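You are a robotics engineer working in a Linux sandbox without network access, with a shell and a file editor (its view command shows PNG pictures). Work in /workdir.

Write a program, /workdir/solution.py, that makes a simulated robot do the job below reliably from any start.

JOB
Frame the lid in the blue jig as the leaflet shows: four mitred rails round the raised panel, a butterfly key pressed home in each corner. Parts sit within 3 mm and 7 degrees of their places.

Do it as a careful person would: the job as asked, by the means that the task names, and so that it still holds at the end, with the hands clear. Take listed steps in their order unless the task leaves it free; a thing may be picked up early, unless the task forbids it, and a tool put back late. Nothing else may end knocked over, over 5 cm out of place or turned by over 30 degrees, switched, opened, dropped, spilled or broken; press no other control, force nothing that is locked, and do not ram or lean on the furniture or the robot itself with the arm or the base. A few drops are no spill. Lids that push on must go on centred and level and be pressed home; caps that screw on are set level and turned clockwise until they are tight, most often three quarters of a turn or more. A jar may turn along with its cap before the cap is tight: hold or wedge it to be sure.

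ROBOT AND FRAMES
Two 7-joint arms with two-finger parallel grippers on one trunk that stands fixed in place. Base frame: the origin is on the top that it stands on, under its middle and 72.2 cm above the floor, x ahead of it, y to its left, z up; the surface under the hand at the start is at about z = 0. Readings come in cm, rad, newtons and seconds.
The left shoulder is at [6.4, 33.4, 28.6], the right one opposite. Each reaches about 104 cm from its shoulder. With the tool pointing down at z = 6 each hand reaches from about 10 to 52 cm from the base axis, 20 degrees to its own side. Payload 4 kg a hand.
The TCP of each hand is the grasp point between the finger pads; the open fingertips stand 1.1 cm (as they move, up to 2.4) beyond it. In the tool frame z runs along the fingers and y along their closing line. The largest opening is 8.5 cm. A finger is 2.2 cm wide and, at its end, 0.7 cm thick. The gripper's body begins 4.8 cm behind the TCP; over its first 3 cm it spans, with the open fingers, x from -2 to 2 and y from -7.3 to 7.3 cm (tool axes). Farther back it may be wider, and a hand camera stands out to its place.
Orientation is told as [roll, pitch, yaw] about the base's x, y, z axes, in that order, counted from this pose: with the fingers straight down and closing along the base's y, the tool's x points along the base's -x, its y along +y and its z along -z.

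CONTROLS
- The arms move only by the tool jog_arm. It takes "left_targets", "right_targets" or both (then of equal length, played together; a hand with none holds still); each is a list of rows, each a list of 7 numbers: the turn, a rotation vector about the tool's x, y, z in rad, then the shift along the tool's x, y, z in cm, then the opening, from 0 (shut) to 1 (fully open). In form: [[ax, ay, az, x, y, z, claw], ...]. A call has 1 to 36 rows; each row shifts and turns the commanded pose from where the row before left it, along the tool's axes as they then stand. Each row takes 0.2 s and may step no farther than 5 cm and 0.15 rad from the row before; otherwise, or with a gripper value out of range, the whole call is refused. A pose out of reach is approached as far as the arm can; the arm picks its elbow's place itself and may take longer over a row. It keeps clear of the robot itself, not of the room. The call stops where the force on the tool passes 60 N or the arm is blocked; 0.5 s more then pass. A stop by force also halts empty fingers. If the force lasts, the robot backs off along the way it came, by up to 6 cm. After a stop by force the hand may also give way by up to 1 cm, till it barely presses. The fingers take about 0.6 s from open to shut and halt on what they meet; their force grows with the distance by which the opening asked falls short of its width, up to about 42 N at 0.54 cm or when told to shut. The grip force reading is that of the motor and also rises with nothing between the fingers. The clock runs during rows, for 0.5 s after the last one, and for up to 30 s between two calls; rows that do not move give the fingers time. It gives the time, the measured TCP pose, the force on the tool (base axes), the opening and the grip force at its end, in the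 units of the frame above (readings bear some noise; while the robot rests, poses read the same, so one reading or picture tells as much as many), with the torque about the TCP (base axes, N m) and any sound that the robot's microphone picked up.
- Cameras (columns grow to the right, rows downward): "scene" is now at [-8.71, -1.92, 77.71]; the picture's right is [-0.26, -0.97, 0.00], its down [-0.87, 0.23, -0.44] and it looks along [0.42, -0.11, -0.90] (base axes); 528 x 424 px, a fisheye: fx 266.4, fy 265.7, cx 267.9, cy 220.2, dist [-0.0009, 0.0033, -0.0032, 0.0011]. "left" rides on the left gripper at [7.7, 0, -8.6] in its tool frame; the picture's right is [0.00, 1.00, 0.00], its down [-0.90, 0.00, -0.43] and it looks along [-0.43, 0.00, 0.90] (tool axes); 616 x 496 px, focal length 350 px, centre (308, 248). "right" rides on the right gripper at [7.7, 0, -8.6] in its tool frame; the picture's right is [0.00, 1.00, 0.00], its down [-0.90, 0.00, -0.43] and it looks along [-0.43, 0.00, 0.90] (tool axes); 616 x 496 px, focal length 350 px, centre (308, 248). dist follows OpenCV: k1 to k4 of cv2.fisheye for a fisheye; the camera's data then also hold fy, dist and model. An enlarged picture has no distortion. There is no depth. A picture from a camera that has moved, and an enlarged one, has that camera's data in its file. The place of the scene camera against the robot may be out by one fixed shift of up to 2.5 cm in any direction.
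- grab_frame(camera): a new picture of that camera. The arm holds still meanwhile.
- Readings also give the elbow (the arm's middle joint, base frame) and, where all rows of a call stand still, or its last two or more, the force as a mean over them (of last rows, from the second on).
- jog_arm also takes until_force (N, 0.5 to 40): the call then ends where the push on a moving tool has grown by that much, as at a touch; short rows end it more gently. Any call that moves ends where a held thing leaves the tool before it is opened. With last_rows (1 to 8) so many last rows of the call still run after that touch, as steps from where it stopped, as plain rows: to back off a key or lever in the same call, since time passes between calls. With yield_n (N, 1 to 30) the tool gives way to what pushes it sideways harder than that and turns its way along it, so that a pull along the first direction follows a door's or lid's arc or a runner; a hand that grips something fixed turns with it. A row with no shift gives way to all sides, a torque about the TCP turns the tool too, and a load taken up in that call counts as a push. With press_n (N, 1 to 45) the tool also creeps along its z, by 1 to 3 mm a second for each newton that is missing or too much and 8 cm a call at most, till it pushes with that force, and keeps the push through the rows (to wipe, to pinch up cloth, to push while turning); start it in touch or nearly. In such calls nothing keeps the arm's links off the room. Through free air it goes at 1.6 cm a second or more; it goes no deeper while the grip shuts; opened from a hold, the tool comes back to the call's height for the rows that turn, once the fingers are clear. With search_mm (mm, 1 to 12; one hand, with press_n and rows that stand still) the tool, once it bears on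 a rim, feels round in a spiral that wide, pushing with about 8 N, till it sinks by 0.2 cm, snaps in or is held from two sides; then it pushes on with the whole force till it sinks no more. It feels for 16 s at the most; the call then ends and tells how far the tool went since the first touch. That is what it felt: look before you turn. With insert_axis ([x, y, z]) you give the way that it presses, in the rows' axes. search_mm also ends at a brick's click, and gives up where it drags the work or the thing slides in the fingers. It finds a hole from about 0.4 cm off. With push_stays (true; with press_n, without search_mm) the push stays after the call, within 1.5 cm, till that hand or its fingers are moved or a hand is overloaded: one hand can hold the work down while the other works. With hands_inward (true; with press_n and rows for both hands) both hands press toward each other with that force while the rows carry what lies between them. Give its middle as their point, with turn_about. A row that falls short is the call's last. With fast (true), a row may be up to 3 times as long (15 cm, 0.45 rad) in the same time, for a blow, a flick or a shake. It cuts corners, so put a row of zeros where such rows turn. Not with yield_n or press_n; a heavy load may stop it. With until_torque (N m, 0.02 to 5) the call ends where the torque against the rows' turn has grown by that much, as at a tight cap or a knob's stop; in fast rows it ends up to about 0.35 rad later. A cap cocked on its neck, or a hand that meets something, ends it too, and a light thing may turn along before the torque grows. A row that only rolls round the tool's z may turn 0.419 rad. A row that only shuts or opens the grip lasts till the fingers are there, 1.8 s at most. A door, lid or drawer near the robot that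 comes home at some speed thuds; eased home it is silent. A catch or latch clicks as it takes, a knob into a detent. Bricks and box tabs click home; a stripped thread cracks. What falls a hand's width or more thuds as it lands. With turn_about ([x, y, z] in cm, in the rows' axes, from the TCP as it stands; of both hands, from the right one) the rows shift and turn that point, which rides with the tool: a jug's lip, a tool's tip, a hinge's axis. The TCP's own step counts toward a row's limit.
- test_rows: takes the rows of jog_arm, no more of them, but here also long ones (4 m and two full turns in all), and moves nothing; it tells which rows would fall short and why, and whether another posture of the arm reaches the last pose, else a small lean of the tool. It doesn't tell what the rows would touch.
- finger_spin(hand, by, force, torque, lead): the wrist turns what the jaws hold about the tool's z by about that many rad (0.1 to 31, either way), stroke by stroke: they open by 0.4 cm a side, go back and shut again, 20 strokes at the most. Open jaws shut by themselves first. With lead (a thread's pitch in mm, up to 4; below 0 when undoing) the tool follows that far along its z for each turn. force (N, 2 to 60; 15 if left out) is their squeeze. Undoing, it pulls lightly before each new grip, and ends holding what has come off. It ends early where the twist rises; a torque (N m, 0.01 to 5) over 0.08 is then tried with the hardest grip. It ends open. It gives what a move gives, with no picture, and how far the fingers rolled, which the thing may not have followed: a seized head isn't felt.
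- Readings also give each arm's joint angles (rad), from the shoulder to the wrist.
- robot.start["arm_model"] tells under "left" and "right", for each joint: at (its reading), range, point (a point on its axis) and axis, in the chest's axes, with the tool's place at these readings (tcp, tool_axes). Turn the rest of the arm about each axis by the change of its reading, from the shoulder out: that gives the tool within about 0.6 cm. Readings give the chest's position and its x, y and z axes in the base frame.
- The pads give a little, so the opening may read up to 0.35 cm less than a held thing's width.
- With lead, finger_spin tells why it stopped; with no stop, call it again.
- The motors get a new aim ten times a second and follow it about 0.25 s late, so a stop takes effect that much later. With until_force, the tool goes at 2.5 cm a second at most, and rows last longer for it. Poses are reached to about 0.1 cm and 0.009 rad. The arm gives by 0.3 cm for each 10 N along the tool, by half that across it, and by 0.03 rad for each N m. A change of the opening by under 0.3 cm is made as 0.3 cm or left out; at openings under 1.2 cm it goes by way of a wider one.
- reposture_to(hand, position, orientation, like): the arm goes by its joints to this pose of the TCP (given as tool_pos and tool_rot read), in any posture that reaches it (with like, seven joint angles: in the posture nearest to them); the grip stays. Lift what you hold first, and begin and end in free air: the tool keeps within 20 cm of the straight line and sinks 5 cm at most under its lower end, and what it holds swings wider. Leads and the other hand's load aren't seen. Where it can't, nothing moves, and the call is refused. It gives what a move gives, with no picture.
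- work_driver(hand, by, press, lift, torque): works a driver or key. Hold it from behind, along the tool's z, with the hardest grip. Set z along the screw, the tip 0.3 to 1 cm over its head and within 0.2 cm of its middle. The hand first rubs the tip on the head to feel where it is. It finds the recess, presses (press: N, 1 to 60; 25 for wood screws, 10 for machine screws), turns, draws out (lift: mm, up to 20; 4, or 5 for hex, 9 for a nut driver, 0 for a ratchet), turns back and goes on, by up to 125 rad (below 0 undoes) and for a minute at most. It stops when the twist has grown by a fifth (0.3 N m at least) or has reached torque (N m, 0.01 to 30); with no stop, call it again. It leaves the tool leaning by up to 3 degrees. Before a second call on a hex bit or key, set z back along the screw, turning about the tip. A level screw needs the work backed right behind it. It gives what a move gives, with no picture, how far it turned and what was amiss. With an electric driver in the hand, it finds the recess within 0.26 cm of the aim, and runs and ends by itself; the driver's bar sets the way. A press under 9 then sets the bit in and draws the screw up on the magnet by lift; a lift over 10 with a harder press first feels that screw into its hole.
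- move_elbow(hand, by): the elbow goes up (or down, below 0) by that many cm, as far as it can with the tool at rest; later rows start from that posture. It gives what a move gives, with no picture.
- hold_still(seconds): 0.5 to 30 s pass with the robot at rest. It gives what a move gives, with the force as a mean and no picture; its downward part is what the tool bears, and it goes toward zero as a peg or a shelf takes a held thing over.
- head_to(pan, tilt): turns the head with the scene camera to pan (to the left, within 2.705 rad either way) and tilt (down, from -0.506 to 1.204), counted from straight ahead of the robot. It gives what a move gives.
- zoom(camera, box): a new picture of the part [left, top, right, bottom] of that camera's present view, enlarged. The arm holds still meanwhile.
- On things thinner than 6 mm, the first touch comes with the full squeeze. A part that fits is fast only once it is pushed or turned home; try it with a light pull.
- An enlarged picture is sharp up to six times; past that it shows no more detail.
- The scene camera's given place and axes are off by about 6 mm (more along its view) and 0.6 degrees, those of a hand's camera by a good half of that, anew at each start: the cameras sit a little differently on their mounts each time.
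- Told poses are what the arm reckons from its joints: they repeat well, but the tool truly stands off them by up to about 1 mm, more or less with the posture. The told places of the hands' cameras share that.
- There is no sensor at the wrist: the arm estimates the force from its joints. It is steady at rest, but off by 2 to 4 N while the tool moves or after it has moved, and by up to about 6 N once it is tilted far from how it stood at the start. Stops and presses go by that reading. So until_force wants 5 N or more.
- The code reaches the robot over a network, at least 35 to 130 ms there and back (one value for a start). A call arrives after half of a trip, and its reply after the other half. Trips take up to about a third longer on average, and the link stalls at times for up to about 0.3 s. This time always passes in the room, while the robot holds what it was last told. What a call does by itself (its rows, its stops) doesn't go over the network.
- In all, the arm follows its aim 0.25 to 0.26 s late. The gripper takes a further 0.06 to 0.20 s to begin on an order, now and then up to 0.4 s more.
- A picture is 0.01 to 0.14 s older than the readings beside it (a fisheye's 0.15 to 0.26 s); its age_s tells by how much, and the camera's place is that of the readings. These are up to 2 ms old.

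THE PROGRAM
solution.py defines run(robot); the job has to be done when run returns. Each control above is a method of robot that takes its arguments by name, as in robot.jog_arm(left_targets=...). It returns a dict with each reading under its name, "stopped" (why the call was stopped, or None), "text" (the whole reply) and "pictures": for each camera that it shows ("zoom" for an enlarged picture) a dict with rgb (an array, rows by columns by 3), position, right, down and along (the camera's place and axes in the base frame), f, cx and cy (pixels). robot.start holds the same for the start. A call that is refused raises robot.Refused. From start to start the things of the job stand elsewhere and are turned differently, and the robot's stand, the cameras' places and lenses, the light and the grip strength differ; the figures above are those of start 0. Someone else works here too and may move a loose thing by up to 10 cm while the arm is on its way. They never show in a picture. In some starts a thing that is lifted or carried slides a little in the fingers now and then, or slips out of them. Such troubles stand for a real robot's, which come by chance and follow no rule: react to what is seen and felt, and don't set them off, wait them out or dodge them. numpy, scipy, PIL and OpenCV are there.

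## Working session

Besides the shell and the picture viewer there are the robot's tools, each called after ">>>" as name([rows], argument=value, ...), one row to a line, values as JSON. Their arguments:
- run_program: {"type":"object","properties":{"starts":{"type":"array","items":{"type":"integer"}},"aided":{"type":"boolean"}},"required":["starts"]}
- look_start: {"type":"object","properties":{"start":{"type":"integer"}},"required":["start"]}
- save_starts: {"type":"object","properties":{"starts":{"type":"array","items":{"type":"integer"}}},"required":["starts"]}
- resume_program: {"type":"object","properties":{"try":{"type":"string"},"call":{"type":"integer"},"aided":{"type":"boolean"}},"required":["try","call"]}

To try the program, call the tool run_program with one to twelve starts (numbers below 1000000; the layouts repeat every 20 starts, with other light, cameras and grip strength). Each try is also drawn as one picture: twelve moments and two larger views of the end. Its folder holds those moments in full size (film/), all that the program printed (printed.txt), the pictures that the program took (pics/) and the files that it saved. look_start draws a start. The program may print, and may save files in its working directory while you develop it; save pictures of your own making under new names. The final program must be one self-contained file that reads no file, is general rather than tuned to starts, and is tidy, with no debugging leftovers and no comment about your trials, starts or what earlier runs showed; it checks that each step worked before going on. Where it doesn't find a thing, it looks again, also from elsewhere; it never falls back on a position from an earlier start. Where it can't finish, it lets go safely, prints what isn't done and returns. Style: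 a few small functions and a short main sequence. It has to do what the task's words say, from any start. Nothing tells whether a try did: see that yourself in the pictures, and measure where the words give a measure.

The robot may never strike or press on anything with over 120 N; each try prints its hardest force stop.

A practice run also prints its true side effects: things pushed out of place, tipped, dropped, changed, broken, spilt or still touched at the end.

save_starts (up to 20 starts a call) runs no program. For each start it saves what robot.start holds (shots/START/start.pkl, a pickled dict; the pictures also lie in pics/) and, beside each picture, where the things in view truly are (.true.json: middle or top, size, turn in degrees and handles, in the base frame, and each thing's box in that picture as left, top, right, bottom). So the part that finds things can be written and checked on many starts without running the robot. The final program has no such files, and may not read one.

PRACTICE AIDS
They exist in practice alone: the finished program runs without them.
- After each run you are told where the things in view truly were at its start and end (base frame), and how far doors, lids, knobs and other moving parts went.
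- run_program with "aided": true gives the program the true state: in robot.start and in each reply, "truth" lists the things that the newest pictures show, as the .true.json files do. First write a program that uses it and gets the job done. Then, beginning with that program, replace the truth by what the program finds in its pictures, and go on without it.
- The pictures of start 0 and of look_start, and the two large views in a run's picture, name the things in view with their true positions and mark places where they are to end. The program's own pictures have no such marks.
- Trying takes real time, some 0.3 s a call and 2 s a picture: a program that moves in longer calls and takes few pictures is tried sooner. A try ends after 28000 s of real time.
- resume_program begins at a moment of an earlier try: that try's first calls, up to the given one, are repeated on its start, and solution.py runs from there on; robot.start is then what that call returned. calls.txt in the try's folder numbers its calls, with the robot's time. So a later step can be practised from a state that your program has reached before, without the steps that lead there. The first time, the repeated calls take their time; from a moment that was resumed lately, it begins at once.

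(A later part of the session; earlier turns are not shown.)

```bash
cd /workdir && ls && wc -l src/* && cat build.sh && cat src/a_geometry.py src/b_vision.py
```

```text
ba.py
ba2.py
build.sh
data
dev.py
exp
lib0.py
lib1.py
m.py
meas.py
mont.py
mount.py
park.py
pics
room.py
runs
shots
solution.py
src
start0
t1.py
t2.py
t3.py
t4.py
tab.py
view
  244 src/a_geometry.py
  171 src/b_vision.py
  150 src/c_arm.py
  181 src/d_finding.py
   63 src/e_planning.py
  205 src/f_work.py
 1014 total
#!/bin/bash
# usage: build.sh [extra files]  -> solution.py
cd /workdir; cat src/[a-y]_*.py "$@" > solution.py
"""Frame the lid in the blue jig: long rails, short rails, panel, then four butterfly keys.

The right arm does the work and finds everything with its hand camera, by fitting the
edges of the known shapes to the pictures. Lengths are in cm; poses are 4 x 4 matrices.
"""
import collections
import functools
import itertools

import cv2
import numpy as np
from numpy.linalg import inv, norm
from scipy import ndimage, optimize, signal
from scipy.spatial.transform import Rotation

# ---------------------------------------------------------------- poses


def pose(R=np.eye(3), p=(0, 0, 0)):
    T = np.eye(4)
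    T[:3, :3], T[:3, 3] = R, p
    return T


def shift(x=0.0, y=0.0, z=0.0):
    return pose(p=(x, y, z))


def spin(x=0.0, y=0.0, z=0.0):
    """The turn by a rotation vector given in degrees."""
    return pose(Rotation.from_rotvec([x, y, z], degrees=True).as_matrix())


def from_twist(v):
    """The pose for six numbers: a rotation vector in rad, then a shift."""
    return pose(Rotation.from_rotvec(v[:3]).as_matrix(), v[3:6])


def to_twist(T):
    return np.r_[Rotation.from_matrix(T[:3, :3]).as_rotvec(), T[:3, 3]]


def apply(T, points):
    return np.asarray(points, float) @ T[:3, :3].T + T[:3, 3]


def apart(A, B):
    """The distance and the angle in degrees between two poses."""
    v = to_twist(inv(A) @ B)
    return norm(v[3:]), np.degrees(norm(v[:3]))


def bearing(v):
    return np.degrees(np.arctan2(v[1], v[0]))


def wrap(degrees):
    return (degrees + 180) % 360 - 180


def grid(*axes):
    return np.array(list(itertools.product(*axes)), float)


# ---------------------------------------------------------------- shapes


def rectangle(x0, x1, y0, y1):
    (x0, x1), (y0, y1) = sorted((x0, x1)), sorted((y0, y1))
    return np.array([(x0, y0), (x1, y0), (x1, y1), (x0, y1)], float)


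def hull(outline, z0, z1):
    """A convex, counter-clockwise prism as planes: inside, planes @ (x, y, z, 1) < 0."""
    outline = np.asarray(outline, float)
    side = np.roll(outline, -1, 0) - outline
    out = side[:, ::-1] * (1, -1) / norm(side, axis=1, keepdims=True)
    walls = np.c_[out, np.zeros(len(out)), -(out * outline).sum(1)]
    return np.vstack([walls, (0, 0, 1, -z1), (0, 0, -1, z0)])


def ring(outline, z):
    return [((*a, z), (*b, z)) for a, b in zip(outline, np.roll(outline, -1, 0))]


def posts(outline, z0, z1):
    return [((*a, z0), (*a, z1)) for a in outline]


def cage(outline, z0, z1):
    return ring(outline, z0) + ring(outline, z1) + posts(outline, z0, z1)


class Shape:
    """Points along the edges, convex hulls that fill it, its mark from above and the turns that leave it alike."""

    def __init__(self, name, edges, hulls, spacing, mark=None, alike=()):
        self.name, self.hulls, self.mark, self.alike = name, hulls, mark, [np.eye(4), *alike]
        points, tangents = [], []
        for a, b in np.array(edges, float):
            n = max(2, round(norm(b - a) / spacing))
            points += [a + (b - a) * (i + 1) / (n + 1) for i in range(n)]
            tangents += [(b - a) / norm(b - a)] * n
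        self.points, self.tangents = np.array(points), np.array(tangents)
        self.half = np.abs(np.array(edges)).max((0, 1))

    def placed(self, T):
        return [planes @ inv(T) for planes in self.hulls]


def prisms(name, parts, spacing):
    """A shape made of convex prisms, each given by its outline, foot and top."""
    return Shape(name, [edge for part in parts for edge in cage(*part)], [hull(*part) for part in parts], spacing)


def make_rail(name, length):
    """The outer edge lies at +y; half a key's pocket is sunk into the top at each mitre."""
    tip, middle = length / 2, length / 2 - 1.8
    notch = [(-0.425, 0), (-0.775, 1.25), (0.775, 1.25), (0.425, 0)]
    end = [(tip - 3.6, -1.8)] + [(middle + (a - d) / 2 ** 0.5, (a + d) / 2 ** 0.5) for a, d in notch] + [(tip, 1.8)]
    top = np.array(end + [(-x, y) for x, y in end[::-1]])
    corners = top[[0, 5, 6, 11]]
    edges = ring(top, 0.9) + ring(corners, -0.9) + posts(corners, -0.9, 0.9) + posts(top[[1, 4, 7, 10]], -0.1, 0.9)
    return Shape(name, edges, [hull(corners, -0.9, 0.9)], 0.15, corners)


def bowtie(neck, end, length):
    half = np.array([(0, -neck), (length, -end), (length, end)]) / 2
    return np.vstack([half, -half])


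def make_key():
    outline = bowtie(0.7, 1.4, 2.4)
    wings = [hull(side * outline[:4], -1.2, 1.2) for side in (1, -1)]
    return Shape("key", cage(outline, -1.2, 1.2), wings, 0.1, alike=[spin(z=180), spin(x=180), spin(y=180)])


def make_panel():
    body, field = rectangle(-8.85, 8.85, -2.85, 2.85), rectangle(-8.05, 8.05, -2.05, 2.05)
    diamond = np.array([(3.93, 0), (0, 1.28), (-3.93, 0), (0, -1.28)])
    edges = cage(body, -1.4, 0.4) + cage(field, 0.4, 1.4) + ring(diamond, 1.4)
    return Shape("panel", edges, [hull(body, -1.4, 0.4), hull(field, 0.4, 1.4)], 0.2, diamond, [spin(z=180)])


def make_jig():
    """The origin lies in the middle of the floor on which the frame is laid; a stop stands in each corner."""
    base = rectangle(-15, 15, -9, 9)
    edges, hulls = ring(base, 0), [hull(base, -2, 0)]
    (a, b), (c, d), (e, f) = (12.56, 6.56), (14.3, 8.3), (8.53, 3.53)
    for x, y in grid((1, -1), (1, -1)):
        edges += ring(np.array([(a, b), (e, b), (e, d), (c, d), (c, f), (a, f)]) * (x, y), 0.9)
        hulls += [hull(rectangle(e * x, c * x, b * y, d * y), 0, 0.9), hull(rectangle(a * x, c * x, f * y, d * y), 0, 0.9)]
    return Shape("jig", edges, hulls, 0.25, base)


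def make_board():
    outline = rectangle(-40, 40, -16, 16)
    return Shape("board", ring(outline, 0), [hull(outline, -1.2, 0)], 0.6, outline)


LONG, SHORT = make_rail("long rail", 25), make_rail("short rail", 13)
KEY, PANEL, JIG, BOARD = make_key(), make_panel(), make_jig(), make_board()
POCKET = Shape("pocket", ring(bowtie(0.85, 1.55, 2.52), -0.2), [], 0.06)
OPENING = Shape("opening", ring(rectangle(-8.92, 8.92, -2.92, 2.92), 0.4), [], 0.12)
LEAFLET = prisms("leaflet", [([(0, 0), (20, 0), (20, 27.5)], -21.5, 21.5)], 1.5)
MAST = prisms("mast", [(rectangle(-10.5, 2.5, -6.5, 6.5), 0, 70)], 1.5)
FOOT = prisms("foot", [(rectangle(-1, 12.5, -40, -26.5), 0, 36)], 1.5)
BEHIND_BOARD = shift(0, 17.5, -1.2) @ spin(z=90) @ spin(x=90)
SLOTS = {LONG: [spin(z=a) @ shift(0, 4.7, 0.9) for a in (0, 180)],
         SHORT: [spin(z=a) @ shift(0, 10.7, 0.9) for a in (90, 270)],
         PANEL: [shift(z=1.4)],
         KEY: [shift(10.7 * x, 4.7 * y, 2.0) @ spin(z=-45 * x * y) for x, y in grid((1, -1), (1, -1))]}


class Thing:
    def __init__(self, shape, T, quality=1.0):
        self.shape, self.T, self.quality = shape, T, quality

    @property
    def at(self):
        return self.T[:3, 3]


def solids(things):
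    return [h for thing in things for h in thing.shape.placed(thing.T)]


def tip_depth(width):
    """How far the fingertips stand beyond the TCP at an opening."""
    return 2.4 + 5.715 * (np.sqrt(1 - (width / 11.43 - 0.103) ** 2) - 0.9947)


@functools.cache
def gripper(width):
    """Fingers, their links, the palm, the wrist and the camera, in the tool frame."""
    inner, tip = width / 2, tip_depth(width)
    halves = [(1.15, inner, inner + 0.75, tip - 3.9, tip), (1.4, inner + 0.3, inner + 1.9, tip - 6.5, tip - 1.9),
              (2.0, inner + 0.9, max(6.5, inner + 3.6), -9, tip - 4.8)]
    boxes = [(-x, x, side * y0, side * y1, z0, z1) for x, y0, y1, z0, z1 in halves for side in (1, -1)]
    boxes += [(-2, 2, -5, 5, -9, -6.3), (-4.6, 4.6, -4.6, 4.6, -32, -8.8), (2, 10.3, -2.6, 2.6, -13, -9)]
    return prisms("gripper", [(rectangle(*box[:4]), *box[4:]) for box in boxes], 0.5)


def clearance(points, hulls):
    """A lower bound on each point's distance from the hulls; below zero inside."""
    return np.min([(h[:, :3] @ points.T + h[:, 3:]).max(0) for h in hulls], 0)


def hidden(points, eye, hulls):
    """Whether a hull stands between each point and the eye."""
    out = np.zeros(len(points), bool)
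    for h in hulls:
        start, end = h[:, :3] @ points.T + h[:, 3:] + 0.01, (h[:, :3] @ eye + h[:, 3])[:, None]
        t = start / (start - end + 1e-12)
        out |= np.where(start > end, t, 0).max(0, initial=0) < np.where(start < end, t, 1).min(0, initial=1)
    return out


def height(points, hulls):
    """The height of the desk or of the topmost hull under each point."""
    top = np.zeros(len(points))
    for h in hulls:
        rise = h[:, 2] + 1e-9
        z = -(points[:, :2] @ h[:, :2].T + h[:, 3]) / rise
        high, low = np.where(rise > 0, z, np.inf).min(1), np.where(rise < 0, z, -np.inf).max(1)
        top = np.maximum(top, np.where(high > low, high, 0))
    return top


def lowered(shape, T, hulls):
    """The pose raised or lowered until the shape just touches what is under it."""
    points = apply(T, shape.points)
    return shift(z=(height(points, hulls) - points[:, 2]).max()) @ T


def gap(thing, others):
    """A lower bound on the thing's distance from the desk and from the others; below zero where they overlap."""
    points = apply(thing.T, thing.shape.points)
    least, low, high = points[:, 2].min(), points.min(0) - 2, points.max(0) + 2
    for other in others:
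        theirs = apply(other.T, other.shape.points)
        if (theirs.max(0) > low).all() and (theirs.min(0) < high).all():
            least = min(least, clearance(points, solids([other])).min(), clearance(theirs, solids([thing])).min())
    return least


# ---------------------------------------------------------------- pictures and edge fitting


class Picture:
    """A picture of the hand camera, with the poses of the camera and the tool as it was taken."""

    def __init__(self, data, tool, width, mount=np.eye(4), cover=()):
        self.rgb = np.asarray(data["rgb"], np.float32)
        self.f, self.centre = data["f"], np.array([data["cx"], data["cy"]]) - 0.5
        axes = np.c_[data["right"], data["down"], data["along"]]
        self.told = pose(Rotation.from_matrix(axes).as_matrix(), data["position"])
        self.tool, self.width, self.cover, self.blurs = tool, width, list(cover), {}
        self.remount(mount)

    def remount(self, mount):
        self.camera = self.told @ mount
        self.eye = self.camera[:3, 3]

    def project(self, points):
        """Pixels and depths of points in the base frame."""
        local = apply(inv(self.camera), points)
        depth = np.maximum(local[..., 2], 0.1)
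        return self.centre + self.f * local[..., :2] / depth[..., None], depth

    def shows(self, points, hulls=(), margin=0.12):
        """Which points lie in the picture, behind neither the hulls nor the gripper."""
        pixels = self.project(points)[0]
        ok = ((pixels > 4) & (pixels < np.array(self.rgb.shape[1::-1]) - 5)).all(1)
        hand = [h - (0, 0, 0, margin) for h in gripper(round(self.width, 1)).placed(self.tool)[:7] + self.cover]
        ok[ok] = ~hidden(points[ok], self.eye, hand + list(hulls))
        return ok

    def blurred(self, sigma):
        """The logarithm of the colours, so that steps in it don't depend on the exposure."""
        if sigma not in self.blurs:
            self.blurs[sigma] = np.log(cv2.GaussianBlur(self.rgb, (0, 0), sigma) + 30)
        return self.blurs[sigma]


def sample(image, pixels):
    flat = pixels.reshape(-1, pixels.shape[-2], 2).astype(np.float32)
    out = cv2.remap(image, flat, None, cv2.INTER_LINEAR, borderMode=cv2.BORDER_REPLICATE)
    return out.reshape(pixels.shape[:-1] + image.shape[2:])


def outline_in(picture, shape, T, hulls=()):
    """The shape's edge points that a picture shows, with their pixels, depths and normals there."""
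    points = apply(T, shape.points)
    seen = picture.shows(points, shape.placed(T) + list(hulls))
    points = points[seen]
    pixels, depth = picture.project(points)
    along = picture.project(points + 0.01 * shape.tangents[seen] @ T[:3, :3].T)[0] - pixels
    length = norm(along, axis=1) + 1e-9
    ok = length * depth / picture.f > 0.003
    return points[ok], pixels[ok], depth[ok], (along[:, ::-1] * (1, -1) / length[:, None])[ok]


def edge_offsets(picture, pixels, normals, reach):
    """How far along each normal the best edge within `reach` pixels lies, and how clear it is (0 to 1)."""
    step = 2 ** int(np.clip(np.round(np.log2(reach / 5)), -1, 3))
    count = int(np.ceil(reach / step)) + 2
    offsets = np.arange(-count, count + 1) * step
    image, line = picture.blurred(max(0.7, 0.8 * step)), pixels[:, None] + offsets[:, None] * normals[:, None]
    along = (normals[:, ::-1] * (1, -1))[:, None] * max(step, 1)
    before, middle, after = (sample(image, line + k * along) for k in (-1, 0, 1))
    across = norm(np.gradient(before + middle + after, axis=1), axis=2) / 3 * max(1 / step, 1)
    slope = across - 0.25 * norm(after - before, axis=2)
    peak = (slope[:, 1:-1] >= slope[:, :-2]) & (slope[:, 1:-1] >= slope[:, 2:])
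    merit = peak * np.sqrt(slope[:, 1:-1].clip(0, 0.25)) * np.exp(-(offsets[1:-1] / reach) ** 2)
    rows, best = np.arange(len(pixels)), merit.argmax(1) + 1
    a, b, c = (slope[rows, best + k] for k in (-1, 0, 1))
    fine = np.clip(0.5 * (a - c) / np.minimum(a - 2 * b + c, -1e-6), -0.5, 0.5)
    strength = (merit.max(1) > 0) * b.clip(0)
    return offsets[best] + fine * step, strength ** 2 / (strength ** 2 + 0.025 ** 2)


def edge_terms(picture, shape, T, reach, hulls):
    """Edge misses in cm, their clearness, and their derivatives by a turn about T's origin and a shift."""
    points, pixels, depth, normals = outline_in(picture, shape, T, hulls)
    if len(points) < 5:
        return np.zeros(0), np.zeros(0), np.zeros((0, 6))
    offset, clear = edge_offsets(picture, pixels, normals, max(2.0, reach * picture.f / np.median(depth)))
    slant = -(normals * (pixels - picture.centre)).sum(1) / picture.f
    push = np.c_[normals, slant] @ picture.camera[:3, :3].T
    return offset * depth / picture.f, clear, np.c_[np.cross(points - T[:3, 3], push), push]


FREE = np.full(6, 1e3)                          # how far a fit may turn (rad) and shift, about the base's axes
FLAT = np.array([1e-4, 1e-4, 1e3, 1e3, 1e3, 1e-3])
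NUDGED = np.array([1e-4, 1e-4, 1e-3, 1e3, 1e3, 1e-3])
HELD = np.array([1e-3, 1e3, 1e-3, 1e3, 0.05, 1e3])      # about the tool's axes
STEADY = np.array([1e-3, 4e-3, 1e-3, 1e3, 0.05, 0.01])


def robust_step(miss, clear, J, reach, stiff, moved):
    """The least-squares step, with stray edges weighed down and springs that pull back what has `moved`."""
    step = np.zeros(J.shape[1])
    for scale in (1.0, 0.5, 0.3, 0.3):
        weighted = J.T * clear / (1 + ((miss - J @ step) / (scale * reach)) ** 2)
        step = np.linalg.solve(weighted @ J + np.diag(stiff + 0.05), weighted @ miss - stiff * moved)
    return step


def nudged(T, step):
    return pose(from_twist(step)[:3, :3] @ T[:3, :3], T[:3, 3] + step[3:])


def fit(shape, T, pictures, reaches=(0.5, 0.25, 0.12, 0.06), slack=FREE, hulls=(), axes=np.eye(4)):
    """Pull a pose onto the edges in the pictures. Returns it, with the share of its edges that were met."""
    moved, turn = np.zeros(6), np.kron(np.eye(2), axes[:3, :3])
    for reach in np.repeat(reaches, 2):
        miss, clear, J = map(np.concatenate, zip(*(edge_terms(p, shape, T, reach, hulls) for p in pictures)))
        if len(miss) < 20:
            return T, 0.0
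        step = robust_step(miss, clear, J @ turn, reach, (reach / slack) ** 2, moved)
        T, moved = nudged(T, turn @ step), moved + step
    return T, float(np.mean(clear * np.exp(-((miss - J @ turn @ step) / (0.7 * reach)) ** 2)))


def calibrate(pictures, things):
    """Correct the camera's mount so that things of known height lie in the same place from all sides."""
    mount, poses = np.eye(4), [thing.T for thing in things]
    stiff = 0.05 + (0.1 / np.r_[np.full(6, 1e3), np.tile(FLAT, len(things))]) ** 2
    for reach in np.repeat((1.2, 0.6, 0.3, 0.15, 0.08), 3):
        terms = []
        for picture, (i, thing) in itertools.product(pictures, enumerate(things)):
            picture.remount(mount)
            miss, clear, J = edge_terms(picture, thing.shape, poses[i], reach, ())
            turn, R = J[:, :3] + np.cross(poses[i][:3, 3] - picture.eye, J[:, 3:]), picture.camera[:3, :3]
            terms.append((miss, clear, np.hstack([-turn @ R, -J[:, 3:] @ R] + [J * (k == i) for k in range(len(things))])))
        step = robust_step(*map(np.concatenate, zip(*terms)), reach, stiff, 0)
        mount = mount @ from_twist(step[:6])
        poses = [nudged(T, v) for T, v in zip(poses, step[6:].reshape(-1, 6))]
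    for picture in pictures:
        picture.remount(mount)
    for thing, T in zip(things, poses):
        thing.T = T
    return mount


@functools.lru_cache(8)
def edge_maps(picture, blur):
    """For eight directions, how clear an edge with that normal is at each pixel."""
    down, right = np.gradient(picture.blurred(max(0.7, blur / 2)), axis=(0, 1))
    angles = np.arange(8, dtype=np.float32) * np.pi / 8
    slopes = [np.sqrt((right * np.cos(a) + down * np.sin(a)) ** 2 @ np.ones(3, np.float32)) for a in angles]
    maps = [(slopes[i] - slopes[i - 4]).clip(0) ** 2 for i in range(8)]
    return np.float32([cv2.GaussianBlur(m / (m + (0.04 / max(1.4, blur)) ** 2), (0, 0), blur / 2) - 0.25 for m in maps])


def search(shape, guesses, pictures, span, step, slack, others=()):
    """Slide each guess over the table, though not onto other parts; fit the most promising and return the best."""
    ticks = np.arange(-span, span + 1e-6, step)
    shifts, ranked = grid(ticks, ticks, [0]), []
    for point in others:
        shifts = shifts[norm((guesses[0][:3, 3] + shifts - point)[:, :2], axis=1) > 1.5]
    maps = [edge_maps(p, round(step * p.f / norm(guesses[0][:3, 3] - p.eye) * 3) / 3) for p in pictures]
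    for T in guesses:
        total = np.zeros(len(shifts))
        for picture, strength in zip(pictures, maps):
            _, pixels, _, normals = (values[::2] for values in outline_in(picture, shape, T))
            moves = picture.project(T[:3, 3] + shifts)[0] - picture.project(T[:3, 3])[0]
            direction, rows, columns = np.round(bearing(normals.T) / 22.5).astype(int) % 8, *strength.shape[1:]
            cells = direction * rows * columns + np.round(pixels).astype(int) @ (1, columns)
            total += strength.take(cells[:, None] + np.round(moves).astype(int) @ (1, columns), mode="clip").sum(0)
        ranked.append((total.max(), shift(*shifts[total.argmax()]) @ T))
    ranked.sort(key=lambda entry: -entry[0])
    fits = [fit(shape, T, pictures, (2 * step, step, 0.1), slack) for _, T in ranked[:8]]
    return max(fits, key=lambda f: (f[1] - 0.25) * sum(len(outline_in(p, shape, f[0])[0]) for p in pictures))
```

```bash
cd /workdir && cat src/c_arm.py src/d_finding.py
```

```text
# ---------------------------------------------------------------- the arm

SHOULDER, UPPER_ARM, FOREARM, HAND = np.array([6.0, -33.0, 28.6]), 42.1, 31.4, 31.0
DOWN = spin(x=180)                                 # fingers down, camera toward +x
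ZERO = spin(y=180)                                 # the pose from which the robot counts its angles
CAMERA = shift(7.7, 0, -8.7) @ spin(y=-25.5) @ spin(z=90)
FULL = 8.5                                         # the widest opening
SAFE = 9.0                                         # the height above which nothing on the table is met
FOLD = [(0.9, 0.75, 0, 0.85, 0, 1.54, 2.2), (1.4, 0.72, 1.0, 1.3, -0.6, 1.42, 2.2),
        (1.8, 0.45, 1.2, 1.8, -0.42, 1.17, 2.4), (1.75, -0.1, 0.4, 2.45, 0, 0.79, 2.8),
        (2.2, -0.1, 0, 2.45, 0, 0.79, 2.9), (2.8, 0.15, 0, 2.2, 0, 0.8, 2.9)]


class Failed(Exception):
    """A step didn't work."""


def facing(azimuth, pitch=0.0):
    """Fingers down with the camera toward an azimuth; pitch swings the fingertips that way."""
    return spin(z=azimuth) @ spin(y=-pitch) @ DOWN


def wrist(T):
    return T[:3, 3] - HAND * T[:3, 2] - SHOULDER


def lean_and_azimuth(T):
    """The tool's lean from the vertical, and its camera's azimuth counted so that the last joint stays in range."""
    axis = np.cross((0, 0, -1), T[:3, 2])
    lean = axis / max(norm(axis), 1e-9) * np.degrees(np.arctan2(norm(axis), -T[2, 2]))
    heading = bearing(wrist(T))
    return lean, heading + wrap(bearing((spin(*-lean) @ T)[:3, 0]) - heading)


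def strain(T):
    """How awkward a tool pose is for the right arm with its elbow up; infinite out of reach."""
    w = wrist(T)
    span = norm(w)
    if not 25.5 < span < 72.5 or norm(w[:2]) < 17:
        return np.inf
    drop = np.arccos((span ** 2 + FOREARM ** 2 - UPPER_ARM ** 2) / (2 * span * FOREARM)) - np.arcsin(w[2] / span)
    forearm = np.r_[np.cos(drop) * w[:2] / norm(w[:2]), -np.sin(drop)]
    bend = np.degrees(np.arccos(np.clip(forearm @ T[:3, 2], -1, 1)))
    swing = abs(lean_and_azimuth(T)[1] - bearing(w))
    if bend > 112 or swing > 168:
        return np.inf
    over = lambda value, limit, scale: max(0.0, (value - limit) / scale) ** 2
    return over(swing, 100, 40) + over(20, bend, 8) + over(bend, 95, 12) + over(span, 66, 4) + over(29, span, 3)


def path(A, B, step=4.0):
    """Poses from A to B along a line, bent outward where it passes near the arm's own foot."""
    (lean0, azimuth0), (lean1, azimuth1) = lean_and_azimuth(A), lean_and_azimuth(B)
    a, b = A[:3, 3] - SHOULDER, B[:3, 3] - SHOULDER
    n = int(np.ceil(max(1e-6, norm(b - a) / step, (abs(azimuth1 - azimuth0) + norm(lean1 - lean0)) / 8)))
    poses = []
    for f in np.arange(1, n + 1) / n:
        p = a + (b - a) * f
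        p[:2] *= max(1, min(norm(a[:2]), norm(b[:2]), 30) / norm(p[:2]))
        turn = spin(*(lean0 + (lean1 - lean0) * f)) @ facing(azimuth0 + (azimuth1 - azimuth0) * f)
        poses.append(shift(*(p + SHOULDER)) @ turn)
    return poses


def fold_left_arm(robot):
    """Swing the idle arm out from under the shelf, fold it and put it behind the mast."""
    model = robot.start["arm_model"]["left"]
    for joints in FOLD:
        T = shift(*robot.start["chest position"])
        for point, axis, angle in zip(model["point"], model["axis"], np.subtract(joints, model["at"])):
            T = T @ shift(*point) @ spin(*np.degrees(angle) * np.array(axis)) @ inv(shift(*point))
        T = T @ pose(np.array(model["tool_axes"]).T, model["tcp"])
        angles = Rotation.from_matrix((T @ inv(ZERO))[:3, :3]).as_euler("xyz")
        reply = robot.reposture_to(hand="left", position=T[:3, 3].tolist(), orientation=angles.tolist(), like=list(joints))
        if reply["stopped"]:
            raise Failed("the left arm was stopped: " + reply["stopped"])


class Arm:
    """The right arm, its gripper and its camera."""

    def __init__(self, robot):
        self.robot, self.opening, self.mount = robot, FULL, np.eye(4)
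        self.load = None                           # the part in the jaws, with its pose in the tool frame
        self.read(robot.start)
        self.aim = self.tool

    def read(self, reply):
        self.tool = pose(Rotation.from_euler("xyz", reply["right_tool_rot"]).as_matrix(), reply["right_tool_pos"]) @ ZERO
        self.width, self.force = reply["right_gripper_width"], np.array(reply["right_force"])
        self.reply = reply

    def rows(self, poses):
        return [[*to_twist(inv(A) @ B).tolist(), self.opening / FULL] for A, B in zip([self.aim] + poses, poses)]

    def follow(self, poses, **options):
        """Move through the poses. Returns whether the last one was reached."""
        for i in range(0, len(poses), 36):
            part = poses[i:i + 36]
            self.read(self.robot.jog_arm(right_targets=self.rows(part), **options))
            distance, angle = apart(self.tool, part[-1])
            if self.reply["stopped"] or distance > 0.4 or angle > 1.5:
                self.aim = self.tool
                return False
            self.aim = part[-1]
        return True

    def move(self, T, step=4.0, **options):
        return self.follow(path(self.aim, T, step), **options)

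    def held(self, T):
        """The load, as a list of no or one thing, with the tool at a pose."""
        return [Thing(self.load.shape, T @ self.load.T)] if self.load else []

    def gap(self, T, things):
        return min(gap(thing, things) for thing in [Thing(gripper(round(self.width, 1)), T)] + self.held(T))

    def travel(self, T, room):
        """Go up, across and down to a pose, as low as keeps the hand and its load clear of the room."""
        for floor in (SAFE, SAFE + 6, SAFE + 14):
            raised = lambda P: shift(z=max(0, floor - self.gap(P, []))) @ P
            across = [raised(P) for P in path(raised(self.aim), raised(T))]
            if min(self.gap(P, room) for P in across) > 0.5:
                break
        return self.follow(path(self.aim, raised(self.aim), 2) + across + path(across[-1], T, 2))

    def set_opening(self, opening):
        self.opening = float(np.clip(opening, 0, FULL))
        self.follow([self.aim] * 2)

    def picture(self, point=None, times=1.0):
        """A new picture, enlarged so many times about a point."""
        if times == 1:
            data = self.robot.grab_frame(camera="right")["pictures"]["right"]
        else:
            lens = self.robot.start["pictures"]["right"]
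            local, size = apply(inv(self.tool @ CAMERA @ self.mount), point), np.array(lens["rgb"].shape[1::-1])
            half = size / times / 2
            middle = np.clip((lens["cx"], lens["cy"]) + lens["f"] * local[:2] / local[2], half, size - half)
            box = np.r_[middle - half, middle + half].round().astype(int).tolist()
            data = self.robot.zoom(camera="right", box=box)["pictures"]["zoom"]
        return Picture(data, self.tool, self.width, self.mount, solids(self.held(self.tool)))


def viewpoint(point, azimuth, pitch, distance):
    """The tool pose that shows a point from a distance, just above the fingers in the picture."""
    turn = facing(azimuth, pitch)
    return shift(*(point - apply(turn @ CAMERA, distance * np.array([0, -0.2, 0.98])))) @ turn


# ---------------------------------------------------------------- finding things on the table

SURVEY = [(53, -43, -45), (36, -23, -45), (40, -27, 135), (25, -10, 135)]     # x, y and azimuth
CELL = 0.25
CELLS = grid(np.arange(-10, 95, CELL), np.arange(-85, 35, CELL), [2.6]).reshape(420, 480, 3)


def chart(pictures):
    """Maps of the table from above: how red, how blue, and how unlike its surroundings each cell is."""
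    total, weights = np.zeros(CELLS.shape), np.full(CELLS.shape[:2], 1e-9)
    for picture in pictures:
        seen = picture.shows(CELLS.reshape(-1, 3), margin=0.7).reshape(weights.shape)
        colour = picture.blurred(1.0)
        ground = np.log(cv2.medianBlur(picture.rgb.astype(np.uint8), 51) + 30.0)
        features = np.dstack([colour @ (1, -1.6, 0.6), colour @ (-1, 0, 1), norm(colour - ground, axis=2)])
        weight = seen * ((picture.eye[2] - 2.6) / norm(CELLS - picture.eye, axis=2)) ** 12
        total += weight[..., None] * sample(features.astype(np.float32), picture.project(CELLS)[0])
        weights += weight
    red, blue, odd = np.where(weights > 1e-8, total.transpose(2, 0, 1) / weights, np.nan)
    return red - np.nanmedian(red), blue - np.nanpercentile(blue, 25), odd


def locate(layer, shape, band, depth=np.inf):
    """Poses at which the shape's mark parts the layer's ones from its minus ones, with their scores, best first."""
    reach = np.ceil((norm(shape.half) + band) / CELL)
    ticks = np.arange(-reach, reach + 1) * CELL
    outside = clearance(grid(ticks, ticks, [0]), [hull(shape.mark, -99, 99)]).reshape(len(ticks), -1)
    inner, outer = (outside < 0) & (outside > -depth), (outside > 0) & (outside < band)
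    kernel, layer = (inner / inner.sum() - outer / outer.sum()) / 2, np.nan_to_num(layer).clip(-1, 1).astype(np.float32)
    turned = (cv2.warpAffine(kernel, cv2.getRotationMatrix2D((reach, reach), yaw, 1), kernel.shape) for yaw in range(0, 360, 4))
    scores = np.array([cv2.filter2D(layer, -1, k, borderType=cv2.BORDER_CONSTANT) for k in turned])
    best = scores.max(0)
    return [(best[i, j], shift(*CELLS[i, j, :2]) @ spin(z=4 * scores[:, i, j].argmax())) for i, j in peaks(best, 3)]


def peaks(layer, apart):
    """The cells of the layer's highest local maxima, best first."""
    cells = np.argwhere(layer == ndimage.maximum_filter(layer, int(2 * apart / CELL) + 1))
    return cells[np.argsort(-layer[tuple(cells.T)])[:40]]


def near(things, margin):
    """The cells within a margin of the things' footprints."""
    mask = np.zeros(CELLS.shape[:2], np.uint8)
    for thing in things:
        cells = (apply(thing.T, thing.shape.points)[:, :2] - CELLS[0, 0, :2]) / CELL
        cv2.fillConvexPoly(mask, cv2.convexHull(cells[:, ::-1].round().astype(np.int32)), 1)
    return ndimage.distance_transform_edt(1 - mask) * CELL <= margin if things else mask > 0


def resting_poses(shape, T, ground):
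    """Ways in which a part may lie near a pose."""
    x, y = T[:2, 3]
    if shape is KEY:
        floors = np.unique(height(grid([x - 1, x, x + 1], [y - 1, y, y + 1], [0]), ground).round(1))
        stands = (shift(z=1.2), shift(z=0.7) @ spin(x=90), shift(z=1.2) @ spin(y=90))
        return [shift(x, y, z) @ spin(z=yaw) @ stand for z in floors for yaw in range(0, 180, 10) for stand in stands]
    leans = [(0, 0)] + [(a, b) for a, b in grid([-28, -14, 0, 14, 28], [-12, -6, 0, 6, 12]) if a or b]
    flat = shift(x, y) @ spin(z=bearing(T[:3, 0]))
    return [lowered(shape, flat @ spin(z=flip + yaw) @ spin(a, b), ground)
            for flip in ((0,) if shape is PANEL else (0, 180)) for yaw in (-5, 0, 5) for a, b in leans]


def stable(shape, T, ground):
    """Whether a level part is borne on all sides of its middle."""
    points = apply(T, shape.points)
    under = height(points, ground)
    angles = np.sort(bearing((points[under > under.max() - 0.05] - T[:3, 3]).T))
    return np.diff(angles, append=angles[0] + 360).max() < 180


def identify(shape, T, pictures, ground, others):
    """The part that lies near a pose. One that can lie level there and looks so is taken as level."""
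    T, quality = search(shape, resting_poses(shape, T, ground), pictures, 2.4, 0.12 if shape is KEY else 0.25, FREE, others)
    axis = np.abs(T[2, :3]).argmax()
    lean = np.cross(T[:3, axis] * np.sign(T[2, axis]), (0, 0, 1))
    level = lowered(shape, nudged(T, np.r_[lean / np.sinc(np.arcsin(norm(lean)) / np.pi), 0, 0, 0]), ground)
    level, level_quality = fit(shape, level, pictures, (0.4, 0.2, 0.1), FLAT)
    if level_quality > quality * (0.7 if stable(shape, level, ground) else 1):
        return Thing(shape, level, level_quality)
    return Thing(shape, T, quality)


class Bench:
    """What is known of the table: the board, the jig, the parts seated in it and those that lie loose."""

    def __init__(self, arm):
        self.arm, self.seated, self.loose, self.surveys = arm, [], [], 0
        self.board = self.jig = None

    def fixed(self):
        return [self.board, self.jig] + [Thing(shape, self.jig.T @ SLOTS[shape][i]) for shape, i in self.seated]

    def room(self):
        """The leaflet, which leans behind the board, the robot's mast and the arm's foot."""
        leaflet = [Thing(LEAFLET, self.board.T @ BEHIND_BOARD)] if self.board else []
        return [Thing(MAST, np.eye(4)), Thing(FOOT, np.eye(4))] + leaflet

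    def obstacles(self, but=None):
        return self.fixed() + self.room() + [thing for thing in self.loose if thing is not but and thing.quality > 0.4]

    def free_slots(self, shape):
        return [i for i in range(len(SLOTS[shape])) if (shape, i) not in self.seated]

    def views(self, point, distance, pitch, count, times=1.0):
        """Pictures of a point from different sides."""
        pictures, used, start = [], [], lean_and_azimuth(self.arm.aim)[1]
        for _ in range(count):
            def cost(choice):
                T = viewpoint(point, *choice, distance)
                again = sum(abs(wrap(choice[0] - azimuth)) < 85 for azimuth in used)
                return strain(T) + 0.03 * abs(choice[1] - pitch) + abs(lean_and_azimuth(T)[1] - start) / 200 + 9 * again
            for choice in sorted(grid(range(-180, 180, 15), range(-15, 45, 10)), key=cost)[:150]:
                T = viewpoint(point, *choice, distance)
                if cost(choice) < np.inf and self.arm.gap(T, self.room()) > 1.5 and self.arm.travel(T, self.room()):
                    pictures.append(self.arm.picture(point, times))
                    used.append(choice[0])
                    break
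        return pictures

    def survey(self):
        """Look the table over, each time from other places, and note where everything is."""
        pictures, turn = [], (0, 30, -30, 15, -15)[self.surveys % 5]
        for x, y, azimuth in SURVEY[::-1] if self.arm.aim[1, 3] > -25 else SURVEY:
            self.arm.travel(shift(x, y, 28 + abs(turn) / 6) @ facing(azimuth + turn, 25), self.room())
            pictures.append(self.arm.picture())
        self.surveys += 1
        self.find_jig(pictures)
        self.find_parts(pictures)
        note('loose', None, [], *[(t.shape.name[0], t.at.round(0), t.quality) for t in self.loose])

    def find_jig(self, pictures):
        blue = chart(pictures)[1]
        board = self.board or Thing(BOARD, shift(z=1.2) @ locate((blue - 0.1) * 20, BOARD, 1.5, 2.5)[0][1])
        grey = np.nanmedian(blue[near([board], 0)])
        T = shift(z=3.2) @ locate((blue - grey - 0.06) * 20, JIG, 1.5, 2.4)[0][1]
        if self.jig and T[:3, 0] @ self.jig.T[:3, 0] < 0:
            T = T @ spin(z=180)
        guesses = [T @ spin(z=yaw) for yaw in range(-12, 13, 2)]
        jig = Thing(JIG, *max((search(JIG, g, pictures, 2.1, 0.3, FLAT) for g in [guesses] + ([[self.jig.T]] if self.jig else [])), key=lambda f: f[1]))
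        if not self.board:
            pictures += self.views(jig.at, 30, 5, 3)
            self.arm.mount = calibrate(pictures, [jig])
        T, quality = fit(JIG, jig.T, pictures, (0.4, 0.2, 0.1), FLAT)
        note("jig", None, [], T[:3, 3], bearing(T[:3, 0]), quality, to_twist(self.arm.mount))
        if quality < 0.3:
            raise Failed("the jig wasn't found")
        board.T = fit(BOARD, board.T @ spin(z=180 * (board.T[0, 1] < 0)), pictures, (1.5, 0.7, 0.3, 0.15), FLAT)[0]
        self.board, self.jig = board, Thing(JIG, T)

    def find_parts(self, pictures):
        (red, _, odd), ground, self.loose = chart(pictures), solids(self.fixed()), []
        taken = near(self.room(), 0.5) | near(self.fixed()[2:], 0.3)
        for shape in filter(self.free_slots, (LONG, SHORT, PANEL)):
            spots = locate(np.where(taken, -1, (red - 0.07) * 25), shape, 1.0)[:len(self.free_slots(shape))]
            self.loose += [Thing(shape, lowered(shape, T, ground), score) for score, T in spots if score > 0.5]
            taken |= near(self.loose, 0.8)
        odd = np.nan_to_num(odd).clip(0, 0.3) * np.where(near([self.jig], 1.5), 0.6, 1)
        odd[taken | near(self.loose, 1.8) | near(self.room(), 3)] = 0
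        for _ in range(len(self.free_slots(KEY)) + 4):
            cell = CELLS[tuple(peaks(ndimage.gaussian_filter(odd, 0.7 / CELL), 1)[0])]
            seen = [p for p in pictures if p.shows(cell[None])[0]] or pictures
            guesses = resting_poses(KEY, shift(*cell), ground)
            key = Thing(KEY, *search(KEY, guesses, seen, 2.4, 0.12, FLAT, [thing.at for thing in self.loose]))
            odd[near([key], 0.6) | (norm(CELLS - cell, axis=2) < 1.2)] = 0
            self.loose += [key] * (key.quality > 0.33)

    def examine(self, part):
        """Measure a loose part from close by; one that is no longer there is forgotten."""
        small = part.shape is KEY
        pictures = self.views(part.at, 24, -15 if small else 5, 2, 2.5 if small else 1.0)
        self.loose.remove(part)
        if pictures:
            others = [thing.at for thing in self.loose if thing.quality > 0.4]
            part = identify(part.shape, part.T, pictures, solids(self.fixed()), others)
        if not pictures or part.quality < 0.33:
            raise Failed(f"no {part.shape.name} is where one was seen")
        self.loose.append(part)
        return part
```

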